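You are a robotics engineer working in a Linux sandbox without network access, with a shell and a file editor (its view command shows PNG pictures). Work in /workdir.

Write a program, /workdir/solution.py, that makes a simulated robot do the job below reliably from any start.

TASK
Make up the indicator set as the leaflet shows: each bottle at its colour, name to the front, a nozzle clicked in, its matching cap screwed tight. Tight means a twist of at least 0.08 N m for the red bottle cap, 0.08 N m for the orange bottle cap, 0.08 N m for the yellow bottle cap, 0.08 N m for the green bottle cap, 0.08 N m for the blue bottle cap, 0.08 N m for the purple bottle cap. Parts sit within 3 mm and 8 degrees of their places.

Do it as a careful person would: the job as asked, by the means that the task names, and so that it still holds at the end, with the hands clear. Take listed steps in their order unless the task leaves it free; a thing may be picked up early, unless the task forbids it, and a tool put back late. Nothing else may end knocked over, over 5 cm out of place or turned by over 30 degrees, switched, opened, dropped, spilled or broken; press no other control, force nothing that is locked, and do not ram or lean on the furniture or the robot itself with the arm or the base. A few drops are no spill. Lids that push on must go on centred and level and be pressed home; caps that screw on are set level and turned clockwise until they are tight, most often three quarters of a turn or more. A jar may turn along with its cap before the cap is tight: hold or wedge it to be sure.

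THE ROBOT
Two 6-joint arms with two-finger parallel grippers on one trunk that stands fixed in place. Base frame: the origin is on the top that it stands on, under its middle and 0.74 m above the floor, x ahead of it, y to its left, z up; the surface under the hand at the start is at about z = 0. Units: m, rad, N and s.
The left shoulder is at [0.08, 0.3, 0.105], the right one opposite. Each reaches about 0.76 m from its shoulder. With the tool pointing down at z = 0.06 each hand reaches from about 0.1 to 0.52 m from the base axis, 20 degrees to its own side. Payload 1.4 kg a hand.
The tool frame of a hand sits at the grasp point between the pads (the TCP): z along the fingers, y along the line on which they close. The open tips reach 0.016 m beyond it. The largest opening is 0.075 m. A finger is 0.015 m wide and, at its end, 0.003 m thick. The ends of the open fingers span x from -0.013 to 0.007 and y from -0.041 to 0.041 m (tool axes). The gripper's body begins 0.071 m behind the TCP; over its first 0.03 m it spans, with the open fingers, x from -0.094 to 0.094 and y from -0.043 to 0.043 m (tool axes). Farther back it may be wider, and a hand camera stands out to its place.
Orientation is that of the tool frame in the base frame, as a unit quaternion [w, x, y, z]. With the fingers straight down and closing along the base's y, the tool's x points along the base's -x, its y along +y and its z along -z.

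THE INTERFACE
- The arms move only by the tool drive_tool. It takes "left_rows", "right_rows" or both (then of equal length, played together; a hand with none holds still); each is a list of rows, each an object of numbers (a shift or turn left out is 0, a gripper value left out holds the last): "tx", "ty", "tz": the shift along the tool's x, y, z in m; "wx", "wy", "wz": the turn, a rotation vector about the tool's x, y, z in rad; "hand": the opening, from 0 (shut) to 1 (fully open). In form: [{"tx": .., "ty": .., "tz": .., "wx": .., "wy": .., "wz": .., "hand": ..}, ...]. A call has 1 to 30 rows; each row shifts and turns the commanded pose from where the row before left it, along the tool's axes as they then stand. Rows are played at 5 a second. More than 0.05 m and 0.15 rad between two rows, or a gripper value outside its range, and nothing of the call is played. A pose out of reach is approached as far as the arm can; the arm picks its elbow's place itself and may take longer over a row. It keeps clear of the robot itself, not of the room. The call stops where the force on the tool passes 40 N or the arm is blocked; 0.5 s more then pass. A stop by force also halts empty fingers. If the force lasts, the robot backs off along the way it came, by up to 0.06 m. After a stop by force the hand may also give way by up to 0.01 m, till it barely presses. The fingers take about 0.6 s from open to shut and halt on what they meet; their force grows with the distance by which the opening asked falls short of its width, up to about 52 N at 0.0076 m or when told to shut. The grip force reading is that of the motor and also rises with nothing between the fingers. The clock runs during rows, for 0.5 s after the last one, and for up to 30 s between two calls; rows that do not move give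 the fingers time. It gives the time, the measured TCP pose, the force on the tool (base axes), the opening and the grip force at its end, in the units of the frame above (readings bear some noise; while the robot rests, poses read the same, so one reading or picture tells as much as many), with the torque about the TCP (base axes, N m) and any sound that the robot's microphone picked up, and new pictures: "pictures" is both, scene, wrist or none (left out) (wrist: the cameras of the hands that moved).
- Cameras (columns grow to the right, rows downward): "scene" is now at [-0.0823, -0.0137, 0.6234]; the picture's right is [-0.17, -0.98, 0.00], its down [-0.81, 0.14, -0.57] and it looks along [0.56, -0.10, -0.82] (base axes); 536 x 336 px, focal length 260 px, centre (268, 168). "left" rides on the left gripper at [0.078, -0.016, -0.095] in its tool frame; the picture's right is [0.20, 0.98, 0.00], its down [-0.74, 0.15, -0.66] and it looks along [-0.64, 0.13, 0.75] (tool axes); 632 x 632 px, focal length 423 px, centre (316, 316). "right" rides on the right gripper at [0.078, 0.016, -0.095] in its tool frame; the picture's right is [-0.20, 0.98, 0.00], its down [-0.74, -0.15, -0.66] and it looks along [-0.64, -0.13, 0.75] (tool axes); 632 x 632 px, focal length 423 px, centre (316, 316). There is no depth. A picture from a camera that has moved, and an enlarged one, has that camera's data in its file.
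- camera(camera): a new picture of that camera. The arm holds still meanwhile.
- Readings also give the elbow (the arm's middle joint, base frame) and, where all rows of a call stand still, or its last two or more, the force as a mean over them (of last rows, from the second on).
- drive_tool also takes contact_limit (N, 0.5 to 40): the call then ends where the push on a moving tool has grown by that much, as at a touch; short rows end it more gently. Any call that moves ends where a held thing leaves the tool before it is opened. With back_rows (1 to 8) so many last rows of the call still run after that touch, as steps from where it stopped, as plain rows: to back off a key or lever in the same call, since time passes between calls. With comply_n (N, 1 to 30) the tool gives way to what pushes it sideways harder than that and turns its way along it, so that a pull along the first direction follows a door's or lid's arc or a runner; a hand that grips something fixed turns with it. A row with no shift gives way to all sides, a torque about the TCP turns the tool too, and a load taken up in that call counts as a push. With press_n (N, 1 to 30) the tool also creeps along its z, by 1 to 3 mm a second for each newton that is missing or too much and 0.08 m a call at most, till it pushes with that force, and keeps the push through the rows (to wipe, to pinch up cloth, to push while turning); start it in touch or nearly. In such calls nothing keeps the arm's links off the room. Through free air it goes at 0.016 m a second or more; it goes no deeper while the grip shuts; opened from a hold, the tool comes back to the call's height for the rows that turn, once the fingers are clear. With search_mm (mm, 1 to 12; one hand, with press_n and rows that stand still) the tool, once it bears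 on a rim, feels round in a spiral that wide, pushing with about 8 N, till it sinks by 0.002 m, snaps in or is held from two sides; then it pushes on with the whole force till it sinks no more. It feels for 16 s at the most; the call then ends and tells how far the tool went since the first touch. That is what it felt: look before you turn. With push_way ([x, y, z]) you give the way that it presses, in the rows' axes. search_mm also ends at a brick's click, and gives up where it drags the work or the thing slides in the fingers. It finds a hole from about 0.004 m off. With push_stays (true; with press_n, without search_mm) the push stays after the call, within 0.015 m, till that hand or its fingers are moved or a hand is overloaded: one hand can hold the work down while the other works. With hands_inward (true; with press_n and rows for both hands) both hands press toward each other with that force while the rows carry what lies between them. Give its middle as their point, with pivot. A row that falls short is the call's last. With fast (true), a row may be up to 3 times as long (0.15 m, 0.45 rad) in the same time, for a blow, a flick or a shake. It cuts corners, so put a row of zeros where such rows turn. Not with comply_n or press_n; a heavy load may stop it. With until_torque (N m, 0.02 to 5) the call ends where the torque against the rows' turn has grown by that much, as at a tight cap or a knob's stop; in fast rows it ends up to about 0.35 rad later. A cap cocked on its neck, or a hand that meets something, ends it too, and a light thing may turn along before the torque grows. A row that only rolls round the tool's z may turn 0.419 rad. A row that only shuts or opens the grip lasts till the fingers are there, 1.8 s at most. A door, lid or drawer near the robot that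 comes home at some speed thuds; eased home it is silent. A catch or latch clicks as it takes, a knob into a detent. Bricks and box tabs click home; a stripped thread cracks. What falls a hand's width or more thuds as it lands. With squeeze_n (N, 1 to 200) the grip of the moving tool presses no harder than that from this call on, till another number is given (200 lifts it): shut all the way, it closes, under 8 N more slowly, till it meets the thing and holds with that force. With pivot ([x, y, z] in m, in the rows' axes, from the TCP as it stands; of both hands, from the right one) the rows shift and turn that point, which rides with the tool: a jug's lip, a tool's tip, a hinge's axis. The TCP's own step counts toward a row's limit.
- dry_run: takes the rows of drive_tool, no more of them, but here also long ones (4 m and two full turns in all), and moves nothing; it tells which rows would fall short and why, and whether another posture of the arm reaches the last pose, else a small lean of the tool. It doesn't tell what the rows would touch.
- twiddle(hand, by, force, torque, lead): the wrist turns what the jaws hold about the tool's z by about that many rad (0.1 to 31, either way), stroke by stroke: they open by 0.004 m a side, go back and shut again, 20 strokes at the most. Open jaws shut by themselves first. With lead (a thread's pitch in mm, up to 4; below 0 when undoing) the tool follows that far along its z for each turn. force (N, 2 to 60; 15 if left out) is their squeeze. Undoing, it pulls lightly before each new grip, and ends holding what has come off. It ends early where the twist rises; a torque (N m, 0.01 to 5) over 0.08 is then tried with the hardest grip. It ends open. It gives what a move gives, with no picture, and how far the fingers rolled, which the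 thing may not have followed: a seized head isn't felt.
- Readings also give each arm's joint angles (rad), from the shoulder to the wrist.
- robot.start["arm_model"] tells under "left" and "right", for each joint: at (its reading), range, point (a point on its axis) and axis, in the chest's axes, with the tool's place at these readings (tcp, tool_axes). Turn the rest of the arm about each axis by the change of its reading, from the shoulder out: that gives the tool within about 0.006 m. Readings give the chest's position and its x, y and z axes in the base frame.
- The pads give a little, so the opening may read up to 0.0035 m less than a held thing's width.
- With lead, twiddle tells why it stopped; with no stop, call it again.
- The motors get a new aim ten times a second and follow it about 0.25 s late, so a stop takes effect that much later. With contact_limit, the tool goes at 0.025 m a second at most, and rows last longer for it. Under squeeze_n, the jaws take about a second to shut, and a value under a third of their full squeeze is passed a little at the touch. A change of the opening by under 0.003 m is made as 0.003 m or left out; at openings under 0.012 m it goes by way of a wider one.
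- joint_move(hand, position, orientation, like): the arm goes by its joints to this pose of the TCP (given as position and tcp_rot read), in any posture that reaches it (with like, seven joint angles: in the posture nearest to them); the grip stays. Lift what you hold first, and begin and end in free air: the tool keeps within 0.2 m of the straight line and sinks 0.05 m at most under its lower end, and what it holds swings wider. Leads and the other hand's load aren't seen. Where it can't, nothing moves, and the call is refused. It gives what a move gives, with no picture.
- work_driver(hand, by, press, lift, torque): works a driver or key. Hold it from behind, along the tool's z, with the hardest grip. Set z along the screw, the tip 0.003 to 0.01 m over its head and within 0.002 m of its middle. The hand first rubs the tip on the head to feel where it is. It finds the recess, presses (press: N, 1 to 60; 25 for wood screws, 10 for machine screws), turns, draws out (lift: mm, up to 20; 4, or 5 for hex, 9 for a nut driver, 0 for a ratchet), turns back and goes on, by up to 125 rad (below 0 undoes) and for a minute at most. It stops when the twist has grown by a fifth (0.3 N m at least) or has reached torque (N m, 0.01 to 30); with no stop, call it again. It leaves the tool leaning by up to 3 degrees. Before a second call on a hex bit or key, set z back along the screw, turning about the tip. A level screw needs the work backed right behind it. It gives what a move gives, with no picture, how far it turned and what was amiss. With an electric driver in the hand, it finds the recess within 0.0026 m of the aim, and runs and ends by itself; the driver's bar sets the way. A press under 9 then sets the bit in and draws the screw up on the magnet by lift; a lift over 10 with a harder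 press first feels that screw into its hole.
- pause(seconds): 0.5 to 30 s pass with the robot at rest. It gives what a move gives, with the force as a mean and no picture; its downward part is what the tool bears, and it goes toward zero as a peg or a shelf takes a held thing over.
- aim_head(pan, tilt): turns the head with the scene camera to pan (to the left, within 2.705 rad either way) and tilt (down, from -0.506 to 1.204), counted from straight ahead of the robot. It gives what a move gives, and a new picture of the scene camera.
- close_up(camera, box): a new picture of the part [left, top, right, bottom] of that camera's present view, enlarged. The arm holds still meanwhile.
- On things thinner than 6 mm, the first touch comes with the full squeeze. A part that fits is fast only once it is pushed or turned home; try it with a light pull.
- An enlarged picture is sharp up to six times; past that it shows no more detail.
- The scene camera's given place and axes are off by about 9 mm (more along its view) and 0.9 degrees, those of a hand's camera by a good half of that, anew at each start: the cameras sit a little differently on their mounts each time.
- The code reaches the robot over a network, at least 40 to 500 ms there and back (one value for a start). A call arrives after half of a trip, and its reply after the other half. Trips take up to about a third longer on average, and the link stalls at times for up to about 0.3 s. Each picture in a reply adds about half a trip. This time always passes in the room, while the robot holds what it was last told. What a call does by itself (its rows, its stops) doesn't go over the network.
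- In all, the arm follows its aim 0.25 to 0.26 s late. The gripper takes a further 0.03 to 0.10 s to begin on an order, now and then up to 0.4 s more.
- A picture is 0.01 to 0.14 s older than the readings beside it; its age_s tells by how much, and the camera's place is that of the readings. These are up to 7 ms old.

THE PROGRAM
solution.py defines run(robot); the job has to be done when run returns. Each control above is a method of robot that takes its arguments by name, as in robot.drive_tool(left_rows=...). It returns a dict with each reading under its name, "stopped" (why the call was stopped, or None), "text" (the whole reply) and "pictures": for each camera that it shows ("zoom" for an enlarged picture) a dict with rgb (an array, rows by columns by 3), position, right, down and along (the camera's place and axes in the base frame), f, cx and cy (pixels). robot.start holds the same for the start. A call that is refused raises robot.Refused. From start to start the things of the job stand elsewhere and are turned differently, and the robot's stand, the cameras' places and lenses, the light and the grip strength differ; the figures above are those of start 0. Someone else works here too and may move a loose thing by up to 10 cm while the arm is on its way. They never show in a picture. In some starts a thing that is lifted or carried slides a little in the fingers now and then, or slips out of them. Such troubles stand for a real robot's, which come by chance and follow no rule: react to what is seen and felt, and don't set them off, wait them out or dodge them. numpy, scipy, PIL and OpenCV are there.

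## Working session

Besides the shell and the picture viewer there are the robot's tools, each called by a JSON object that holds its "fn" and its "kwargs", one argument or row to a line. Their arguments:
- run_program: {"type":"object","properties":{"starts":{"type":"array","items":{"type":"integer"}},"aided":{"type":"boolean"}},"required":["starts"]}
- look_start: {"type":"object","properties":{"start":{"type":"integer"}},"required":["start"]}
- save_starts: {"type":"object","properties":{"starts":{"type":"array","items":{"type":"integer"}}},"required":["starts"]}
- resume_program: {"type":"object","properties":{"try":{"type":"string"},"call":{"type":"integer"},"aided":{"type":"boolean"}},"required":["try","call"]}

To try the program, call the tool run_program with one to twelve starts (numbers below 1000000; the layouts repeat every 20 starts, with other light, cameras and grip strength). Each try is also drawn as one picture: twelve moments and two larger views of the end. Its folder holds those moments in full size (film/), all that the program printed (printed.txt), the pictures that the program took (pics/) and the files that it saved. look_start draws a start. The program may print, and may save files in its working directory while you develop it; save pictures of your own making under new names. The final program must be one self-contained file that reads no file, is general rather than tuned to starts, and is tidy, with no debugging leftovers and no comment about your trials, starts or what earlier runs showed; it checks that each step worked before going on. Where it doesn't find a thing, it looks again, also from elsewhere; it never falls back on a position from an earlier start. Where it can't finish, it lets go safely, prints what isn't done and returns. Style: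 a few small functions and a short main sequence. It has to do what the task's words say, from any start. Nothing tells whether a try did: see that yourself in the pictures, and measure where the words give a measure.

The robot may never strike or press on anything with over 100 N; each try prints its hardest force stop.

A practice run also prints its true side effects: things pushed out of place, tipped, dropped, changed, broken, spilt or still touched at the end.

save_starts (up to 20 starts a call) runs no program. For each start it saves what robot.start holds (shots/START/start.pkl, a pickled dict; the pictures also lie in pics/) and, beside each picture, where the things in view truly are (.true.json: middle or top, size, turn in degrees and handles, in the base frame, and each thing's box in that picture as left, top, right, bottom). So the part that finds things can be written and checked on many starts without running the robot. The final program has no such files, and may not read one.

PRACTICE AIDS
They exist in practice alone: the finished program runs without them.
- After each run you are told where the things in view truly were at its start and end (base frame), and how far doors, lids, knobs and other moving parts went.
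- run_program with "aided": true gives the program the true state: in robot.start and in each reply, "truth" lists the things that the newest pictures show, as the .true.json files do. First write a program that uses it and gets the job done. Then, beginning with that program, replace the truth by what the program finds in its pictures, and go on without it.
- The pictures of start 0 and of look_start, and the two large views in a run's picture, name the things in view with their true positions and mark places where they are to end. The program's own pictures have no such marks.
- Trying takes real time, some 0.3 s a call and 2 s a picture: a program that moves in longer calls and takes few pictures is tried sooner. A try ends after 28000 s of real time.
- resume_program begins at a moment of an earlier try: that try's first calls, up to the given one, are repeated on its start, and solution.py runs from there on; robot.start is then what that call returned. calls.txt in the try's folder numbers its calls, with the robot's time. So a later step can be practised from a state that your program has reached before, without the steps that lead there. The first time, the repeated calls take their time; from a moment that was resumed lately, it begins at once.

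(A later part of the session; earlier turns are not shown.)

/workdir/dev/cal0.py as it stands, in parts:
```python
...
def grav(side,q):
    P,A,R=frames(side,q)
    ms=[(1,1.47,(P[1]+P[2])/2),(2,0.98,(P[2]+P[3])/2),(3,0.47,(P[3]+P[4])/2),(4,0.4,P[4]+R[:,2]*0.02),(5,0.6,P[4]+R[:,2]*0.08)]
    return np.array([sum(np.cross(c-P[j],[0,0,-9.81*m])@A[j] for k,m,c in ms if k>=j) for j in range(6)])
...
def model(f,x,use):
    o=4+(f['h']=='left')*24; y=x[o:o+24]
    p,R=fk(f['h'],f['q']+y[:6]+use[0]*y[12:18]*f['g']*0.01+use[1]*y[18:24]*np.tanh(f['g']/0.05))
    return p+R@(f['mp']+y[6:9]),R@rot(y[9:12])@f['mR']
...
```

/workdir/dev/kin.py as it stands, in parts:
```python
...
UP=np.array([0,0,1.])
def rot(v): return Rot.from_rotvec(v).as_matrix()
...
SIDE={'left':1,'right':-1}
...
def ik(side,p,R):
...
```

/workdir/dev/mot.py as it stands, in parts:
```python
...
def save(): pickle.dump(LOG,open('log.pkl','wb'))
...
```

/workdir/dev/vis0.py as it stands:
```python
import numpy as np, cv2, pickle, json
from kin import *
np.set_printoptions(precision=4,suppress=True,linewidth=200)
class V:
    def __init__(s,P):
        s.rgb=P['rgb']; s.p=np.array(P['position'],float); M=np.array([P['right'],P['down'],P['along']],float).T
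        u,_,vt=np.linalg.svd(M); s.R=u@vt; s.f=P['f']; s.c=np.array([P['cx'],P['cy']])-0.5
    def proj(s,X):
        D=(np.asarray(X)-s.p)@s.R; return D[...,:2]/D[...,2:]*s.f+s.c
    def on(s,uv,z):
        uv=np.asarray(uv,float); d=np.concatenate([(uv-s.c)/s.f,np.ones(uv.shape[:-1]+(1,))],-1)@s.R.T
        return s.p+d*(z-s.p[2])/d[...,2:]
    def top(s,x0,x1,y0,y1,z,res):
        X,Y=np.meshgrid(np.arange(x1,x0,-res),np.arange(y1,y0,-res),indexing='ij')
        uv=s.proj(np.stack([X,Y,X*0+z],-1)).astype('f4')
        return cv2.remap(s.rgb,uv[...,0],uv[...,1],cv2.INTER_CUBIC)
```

View /tmp/a.png

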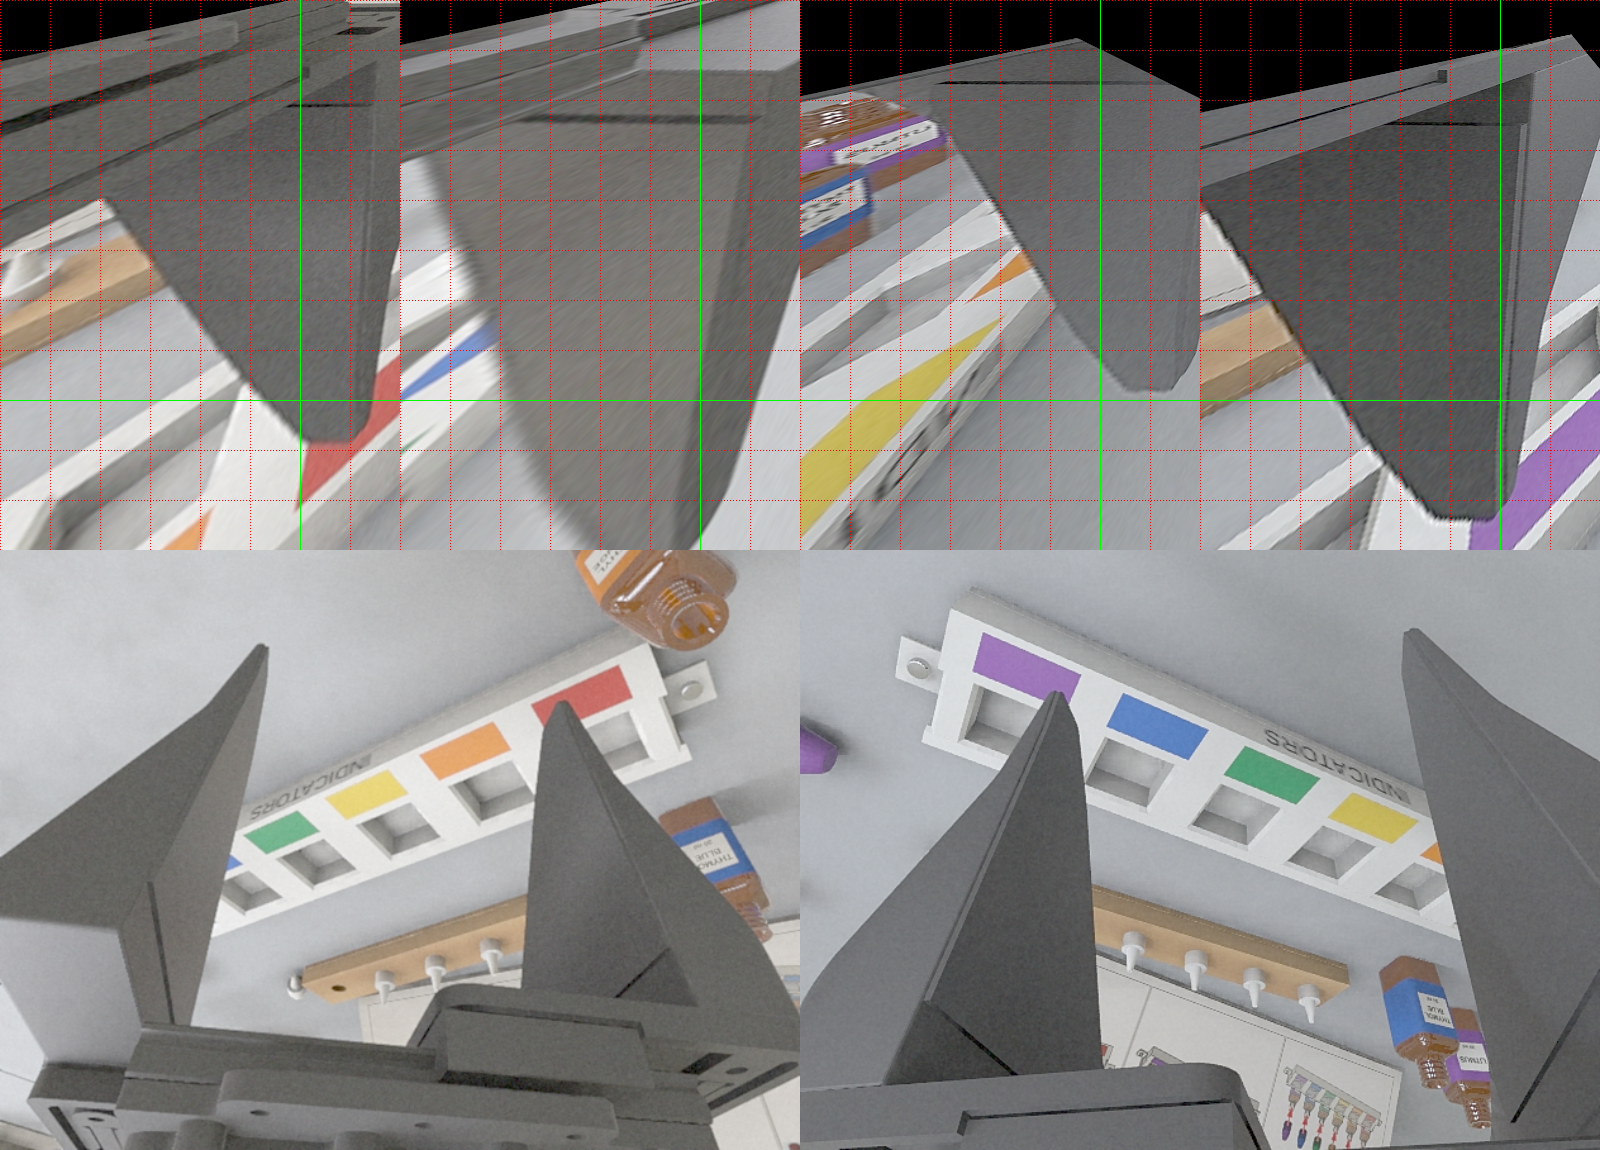

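```bash
cd /workdir/dev && cat > fing1.py <<'E'
from vis0 import *
from PIL import Image
from scipy.optimize._numdiff import approx_derivative
from scipy.sparse import lil_matrix
L=pickle.load(open('../runs/006_start5/log.pkl','rb'))
MP={'left':np.array([0.078,-0.016,-0.0955]),'right':np.array([0.078,0.016,-0.0955])}
def MR(h):
    s=SIDE[h]; a=np.array([-0.643,s*0.133,0.7542]); r=np.array([s*0.2027,0.9792,0]); a/=np.linalg.norm(a); r-=a*(a@r); r/=np.linalg.norm(r)
    return np.c_[r,np.cross(a,r),a]
views=[];cams=[]
for h in SIDE:
    for e in [e for e in L if e['name']=='camera' and e['args']['camera']==h][:3]:
        views.append((len(cams),V(e['reply']['pictures'][h]),e['state'][h+'_gripper_width']))
    cams.append(h)
for i in range(20):
    if i==5: continue
    s=pickle.load(open(f'../shots/{i}/start.pkl','rb'))
    for h in SIDE: views.append((len(cams),V(s['pictures'][h]),0.075)); cams.append(h)
P0=np.array([[-0.045,0,-0.030],[-0.018,0,0.005],[-0.009,0,0.016],[0.002,0,0.016],[0.002,0.003,0.016],[0.004,0.007,-0.010],[0.006,0.02,-0.040]])
SEG=[(0,1,24),(1,2,8),(3,4,3),(4,5,14),(5,6,14)]
def pts(P,w):
    X=[];T=[];S=[]
    for s in (1,-1):
        Q=(P+[0,w/2,0])*[1,s,1]
        for a,b,n in SEG:
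            for t in np.linspace(0.15,0.85,n): X.append(Q[a]+(Q[b]-Q[a])*t); T.append((Q[b]-Q[a])/np.linalg.norm(Q[b]-Q[a])*s)
    return np.array(X),np.array(T)
def setcam(v,c,x): h=cams[c]; y=x[21+6*c:27+6*c]; v.p=MP[h]+y[:3]; v.R=rot(y[3:])@MR(h)
def dark(v):
    g=cv2.GaussianBlur(v.rgb.astype('f4').mean(2),(0,0),0.6); return np.log(g+8)
def search(v,g,X,T,L):
    uv=v.proj(X); t=v.proj(X+T*1e-4)-uv; t/=np.linalg.norm(t,axis=1,keepdims=True); n=np.c_[t[:,1],-t[:,0]]
    s=np.arange(-L-1,L+1.1,0.5); P=(uv[:,None]+n[:,None]*s[None,:,None]).astype('f4')
    pr=cv2.remap(g,P[...,0],P[...,1],cv2.INTER_CUBIC); d=np.gradient(np.exp(pr),axis=1); sc=np.gradient(pr,axis=1)*(np.roll(pr,4,1)<np.log(85))
    j=(d*(sc>0.03)).argmax(1).clip(1,len(s)-2); r=np.arange(len(j)); a,b,c=d[r,j-1],d[r,j],d[r,j+1]
    return uv+n*(s[j]+0.5*np.clip((a-c)/(2*(a-2*b+c)-1e-6),-1,1))[:,None],n,sc[r,j]>0.03
x=np.r_[P0.ravel(),np.zeros(6*len(cams))]; G=[dark(v) for _,v,_ in views]
# coarse: translation by best signed gradient sum
rng=np.random.default_rng(0)
for c in range(len(cams)):
    i=[k for k,vw in enumerate(views) if vw[0]==c][0]; v=views[i][1]; g=cv2.GaussianBlur(G[i],(0,0),2); X,T=pts(P0,0.075); setcam(v,c,x)
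    uv=v.proj(X); t=v.proj(X+T*1e-4)-uv; t/=np.linalg.norm(t,axis=1,keepdims=True); n=np.c_[t[:,1],-t[:,0]]
    best=np.zeros(3)
    for sg in (0.006,0.002,0.001):
        D=best+rng.normal(size=(3000,3))*sg; U=v.proj(X[None]-D[:,None]).astype('f4')
        f=lambda U:cv2.remap(g,U[...,0].astype('f4'),U[...,1].astype('f4'),cv2.INTER_LINEAR)
        best=D[(f(U+4*n)-f(U-4*n)).clip(-.3,.5).sum(1).argmax()]
    x[21+6*c:24+6*c]=best
for Ls in [10,8,6,4,3,3,2,2]:
    ob=[]
    for (c,v,w),g in zip(views,G): setcam(v,c,x); ob.append(search(v,g,*pts(x[:21].reshape(-1,3),w),Ls))
    def res(x):
        out=[];C={w:pts(x[:21].reshape(-1,3),w)[0] for w in set(w for _,_,w in views)}
        for (c,v,w),(U,n,ok) in zip(views,ob): setcam(v,c,x); out.append(((v.proj(C[w])-U)*n).sum(1)*ok)
        return np.concatenate(out)
    N=len(ob[0][0]); S=lil_matrix((N*len(views),len(x)))
    for i,(c,v,w) in enumerate(views): S[i*N:(i+1)*N,:21]=1; S[i*N:(i+1)*N,21+6*c:27+6*c]=1
    sig=np.r_[np.tile([0.004,0.004,0.004],7),np.tile([0.005]*3+[0.006]*3,len(cams))]; sig[[1,4,7,10]]=1e-5; sig[[2,20]]=1e-5; sig[[8,11,14]]=2e-4
    x00=np.r_[P0.ravel(),np.zeros(6*len(cams))]
    for it in range(3):
        r=res(x); J=approx_derivative(res,x,sparsity=S,abs_step=1e-6,method='2-point').toarray(); w=1/(1+(r/(Ls/5))**2)/1.0**2
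        x=x-np.linalg.solve(J.T@(J*w[:,None])+np.diag(sig**-2),J.T@(r*w)+(x-x00)/sig**2)
    r=res(x); print(Ls,1.48*np.median(abs(r[r!=0])),(r!=0).mean())
print(x[:21].reshape(-1,3)*1000); Y=x[21:].reshape(-1,6)*([1000]*3+[57.3]*3); print(Y[:2].round(2),Y.mean(0),Y.std(0))
print(np.median(r.reshape(len(views),-1),0).round(1))
ims=[]
for c,v,w in [views[i] for i in (0,2,3,8,11,20)]:
    setcam(v,c,x); im=(255*(v.rgb/255.)**0.6).astype('u1').copy()
    for u in v.proj(pts(x[:21].reshape(-1,3),w)[0]): cv2.circle(im,tuple((u*16).astype(int)),12,(255,0,0),-1,cv2.LINE_AA,4)
    ims.append(im[170:570,50:580])
Image.fromarray(np.vstack([np.hstack(ims[:3]),np.hstack(ims[3:])])).save('/tmp/a.png')
E
time python3 fing1.py
```

```text
10 0.35191559908919706 0.990981240981241
8 0.3212141506971188 0.9949494949494949
6 0.3054425466459537 0.9933261183261183
4 0.281847540114788 0.9911616161616161
3 0.2691780641110682 0.988997113997114
3 0.2634621028546468 0.9895382395382395
2 0.2542422223944578 0.9823232323232324
2 0.25108971078953907 0.9808802308802309
[[-39.7656   0.0122 -30.    ]
 [-17.1603  -0.0003   2.7619]
 [ -5.4393  -0.0052  15.9898]
 [  5.2066   0.      16.0696]
 [  6.1876   2.4077  15.9317]
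 [  7.3713   6.5605 -12.8491]
 [  8.54    16.6716 -40.    ]]
[[ -0.71  -1.72  -3.66   1.06   0.06  -0.18]
 [-11.36  -9.34  11.02  -0.23   0.33  -0.06]] [-0.8961 -0.4568  0.4477  0.0207 -0.0036 -0.0024] [4.9286 3.8697 5.0141 0.3643 0.1929 0.1982]
[ 0.3  0.2  0.4  0.3  0.4  0.3  0.2  0.1  0.2  0.1  0.2  0.1  0.2  0.1  0.1  0.   0.  -0.  -0.  -0.  -0.  -0.1 -0.1 -0.1 -0.2 -0.  -0.2 -0.1 -0.1 -0.1 -0.  -0.  -0.  -0.1  0.2 -0.1 -0.1 -0.  -0.1
 -0.1 -0.1 -0.  -0.  -0.  -0.  -0.  -0.  -0.   0.  -0.  -0.  -0.  -0.  -0.   0.   0.   0.   0.   0.   0.   0.  -0.   0.   0.2  0.4  0.   0.1  0.3  0.4  0.2  0.1  0.1  0.2  0.1  0.2  0.2  0.1  0.1
  0.1  0.   0.   0.  -0.  -0.  -0.  -0.1 -0.2 -0.  -0.1 -0.1 -0.2 -0.1 -0.1 -0.  -0.1  0.1 -0.1  0.2  0.   0.   0.   0.   0.   0.  -0.   0.   0.   0.   0.  -0.   0.   0.1 -0.1 -0.  -0.1 -0.1 -0.
 -0.   0.  -0.  -0.  -0.  -0.   0.  -0.  -0. ]
real	0m12.576s
user	0m14.527s
sys	0m1.219s
```

View /tmp/a.png

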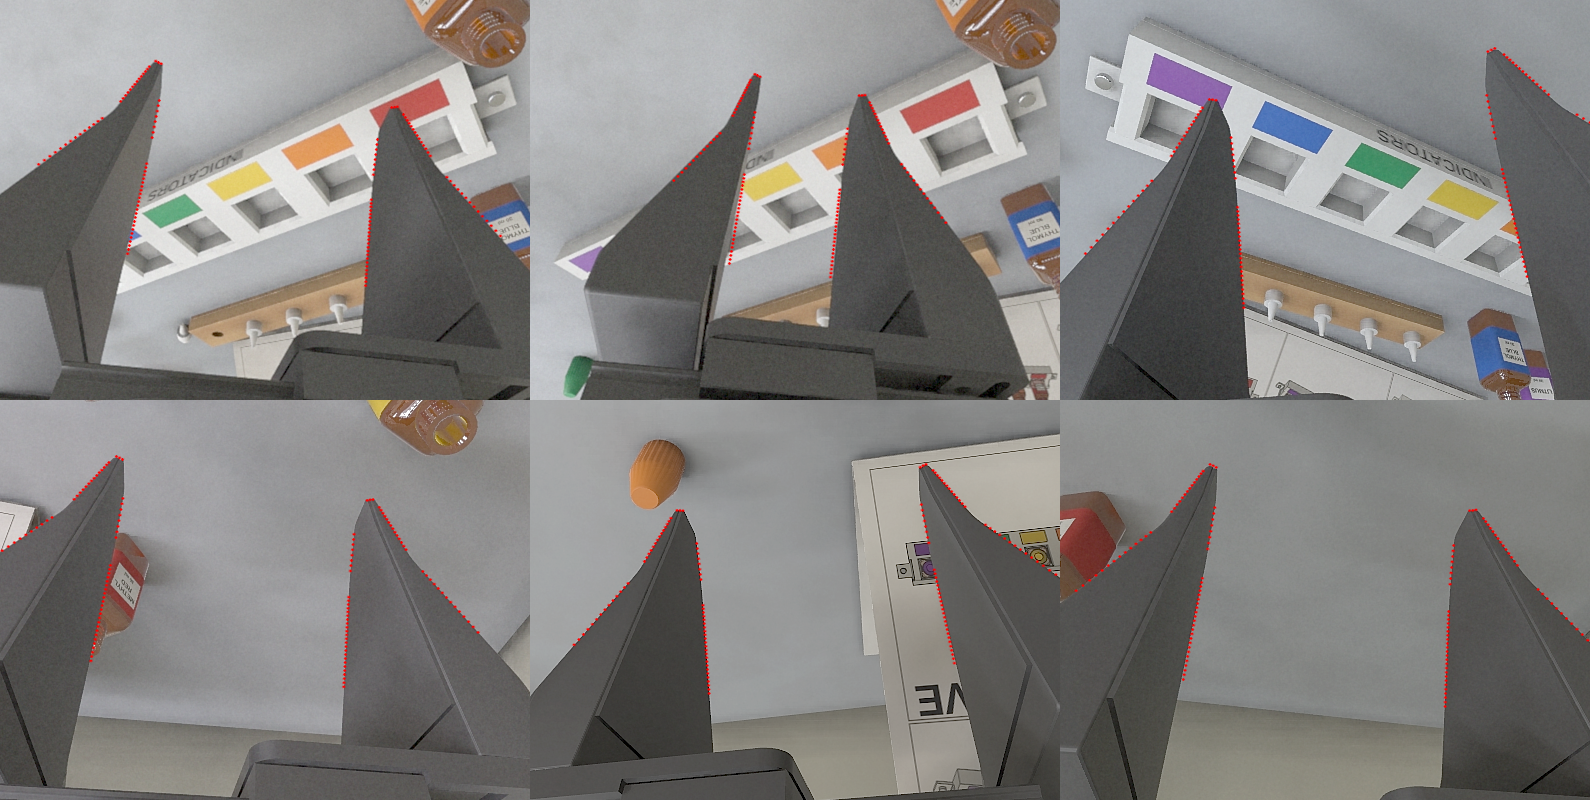

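```bash
cd /workdir/dev && cat > dims0.py <<'E'
from vis0 import *
from PIL import Image
import sys; sys.argv=['','/tmp/ba']
import io,contextlib
with contextlib.redirect_stdout(io.StringIO()): exec(open('cal0.py').read())
L=pickle.load(open('../runs/006_start5/log.pkl','rb')); VS=[]
for e in L:
    if e['name']!='close_up': continue
    h=e['args']['camera']; v=V(e['reply']['pictures']['zoom']); g=[f for f in F if f['h']==h][0]
    tR=v.R@g['mR'].T; q=ik(h,v.p-tR@g['mp'],tR); v.p,v.R=model(dict(h=h,q=q,g=grav(h,q),mp=g['mp'],mR=g['mR']),x,(1,1)); VS.append(v)
pickle.dump(VS,open('/tmp/VS.pkl','wb'))
def plane(v,o,a,b,ra,rb,res=0.0001):
    B,A=np.meshgrid(np.arange(rb[1],rb[0],-res),np.arange(*ra,res),indexing='ij')
    uv=v.proj(o+A[...,None]*a+B[...,None]*b).astype('f4'); im=cv2.remap(v.rgb,uv[...,0],uv[...,1],cv2.INTER_CUBIC)
    im=(255*(im/255.)**0.6).astype('u1'); im[::50,::4]=[255,255,0]; im[::4,::50]=[255,255,0]; return im
def axial(v,o,ax,ra,rb,res=0.0001):
    a=np.cross(ax,v.p-o); a/=np.linalg.norm(a); return plane(v,np.array(o),a,np.array(ax),ra,rb,res)
d=lambda a:np.array([np.cos(np.radians(a)),np.sin(np.radians(a)),0])
ims=[axial(VS[0],[0.353,-0.251,0.0125],d(97),(-.02,.02),(-.03,.03)),axial(VS[4],[0.41,-0.168,0.0075],d(-123),(-.015,.015),(-.03,.03)),
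 axial(VS[7],[0.418,-0.084,0.0],UP,(-.015,.015),(-.0,.06))]
o=np.array([0.376,0.157,0]); n=d(-85-90)
b=[plane(VS[9],o+n*0.016,d(-85),UP,(-.025,.025),(-.005,.095))[:1000],axial(VS[9],o,UP,(-.025,.025),(-.005,.095))[:1000]]
A=np.hstack([i[:600] for i in ims]); B=np.hstack(b); w=min(A.shape[1],B.shape[1])
Image.fromarray(np.vstack([A[:,:w],B[:,:w]])).save('/tmp/a.png')
E
python3 dims0.py
```

```text
(no output)
```

View /tmp/a.png

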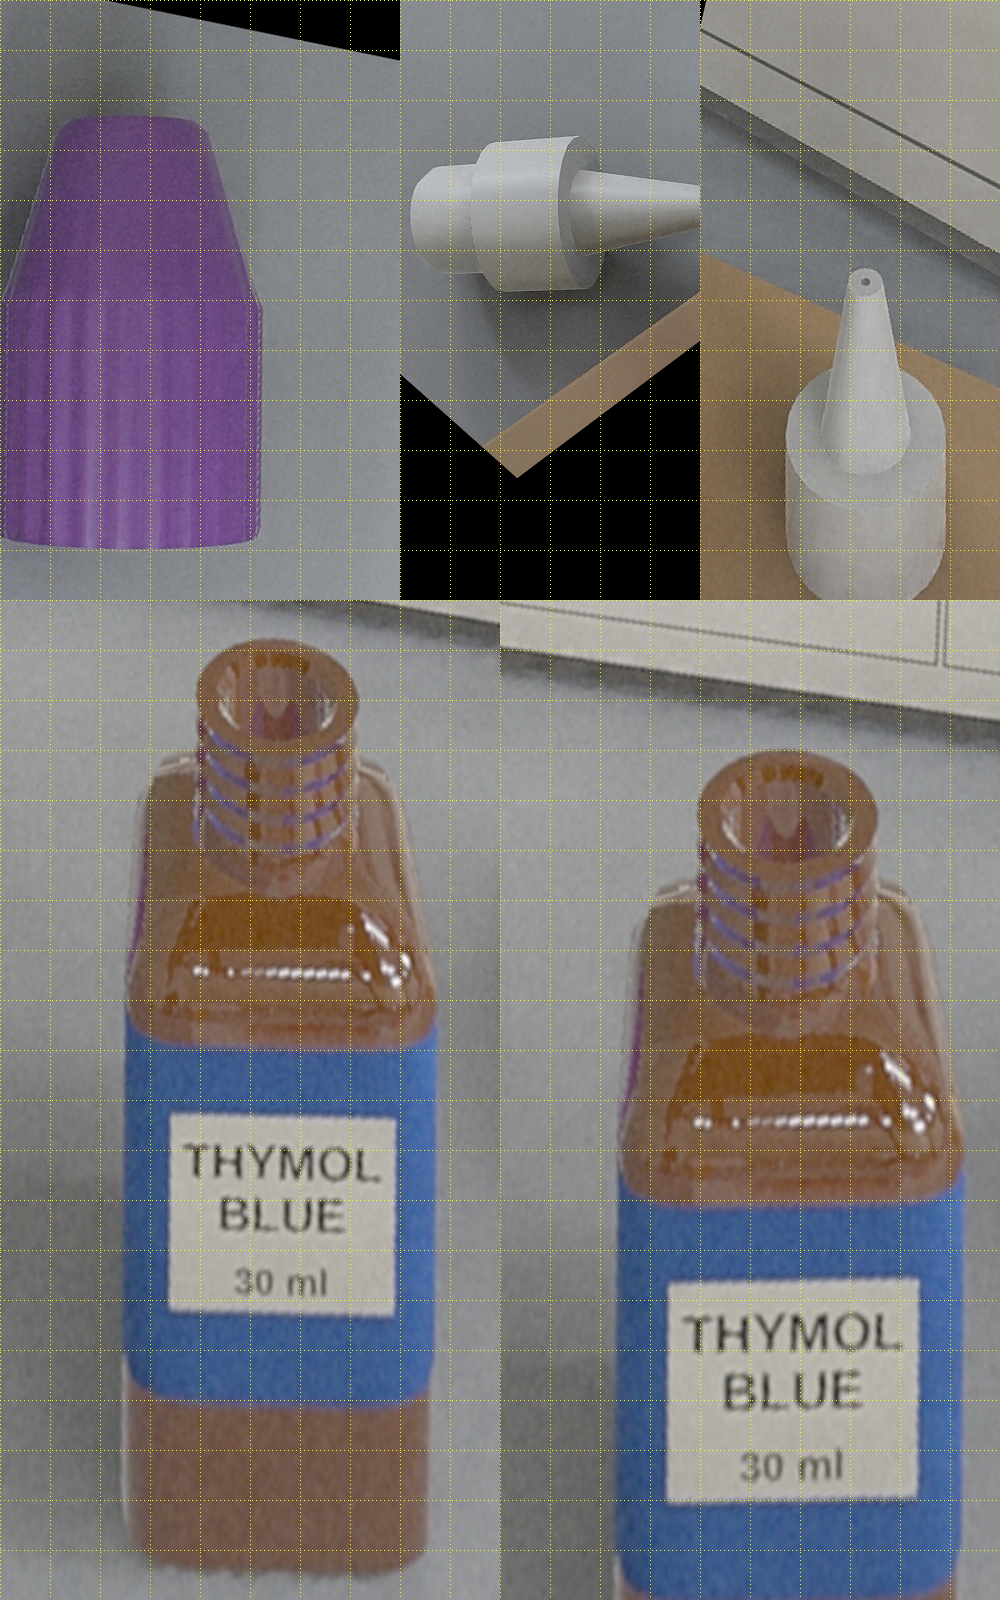

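```bash
cd /workdir/dev && cat > col0.py <<'E'
from vis0 import *
from PIL import Image
import collections
D=collections.defaultdict(list); casts=[]
for i in range(20):
    s=pickle.load(open(f'../shots/{i}/start.pkl','rb'))
    for c in ['scene','left','right']:
        im=s['pictures'][c]['rgb'].astype('f4'); px=im.reshape(-1,3)
        sat=1-px.min(1)/(px.max(1)+1); ok=(px.mean(1)>70)&(sat<0.25); g=np.median(px[ok],0); casts.append(g)
        f=cv2.GaussianBlur(im/255,(0,0),0.6); hsv=cv2.cvtColor(f,cv2.COLOR_RGB2HSV); hsv[...,2]*=255/g.mean()
        for t in json.load(open(f'../shots/{i}/pics/000_{c}.true.json'))['things']:
            if 'box' not in t or not('cap' in t['name'] or 'dropper bottle' in t['name'] or 'block' in t['name'] or 'leaflet' in t['name']): continue
            l,tp,r,b=t['box']; p=hsv[tp:b,l:r].reshape(-1,3); p=p[p[:,1]>(0.2 if 'leaf' not in t['name'] else 0)]
            if len(p): D[t['name']].append(p[np.random.randint(len(p),size=min(len(p),600))])
casts=np.array(casts); print(casts.min(0),casts.max(0),(casts/casts.mean(1,keepdims=True)).min(0),(casts/casts.mean(1,keepdims=True)).max(0))
T=[]
for n in sorted(D,key=lambda n:n[::-1][:3]+n):
    p=np.vstack(D[n]); h=(p[:,0]+40)%360
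    a=np.histogram2d(p[:,1],h,bins=[100,360],range=[[0,1],[0,360]])[0][::-1]; b=np.histogram2d(p[:,2],h,bins=[100,360],range=[[0,2],[0,360]])[0][::-1]
    im=np.vstack([a,b]); im=(np.log1p(im)/np.log1p(im.max())*255).astype('u1'); im=np.dstack([im]*3); im[::20,::4]=[255,0,0]; im[::4,::20]=[255,0,0]; im[:,40]=[0,160,0]; im[100]=[0,160,0]; im[0]=255
    cv2.putText(im,n,(200,195),0,0.4,(255,255,0)); T.append(im)
T+= [T[0]*0]*(16-len(T))
Image.fromarray(np.vstack([np.hstack(T[i:i+4]) for i in range(0,16,4)])).save('/tmp/a.png')
E
python3 col0.py
```

```text
[81. 81. 79.] [146. 150. 153.] [0.9181 0.9904 0.9114] [1.0633 1.0333 1.0916]
```

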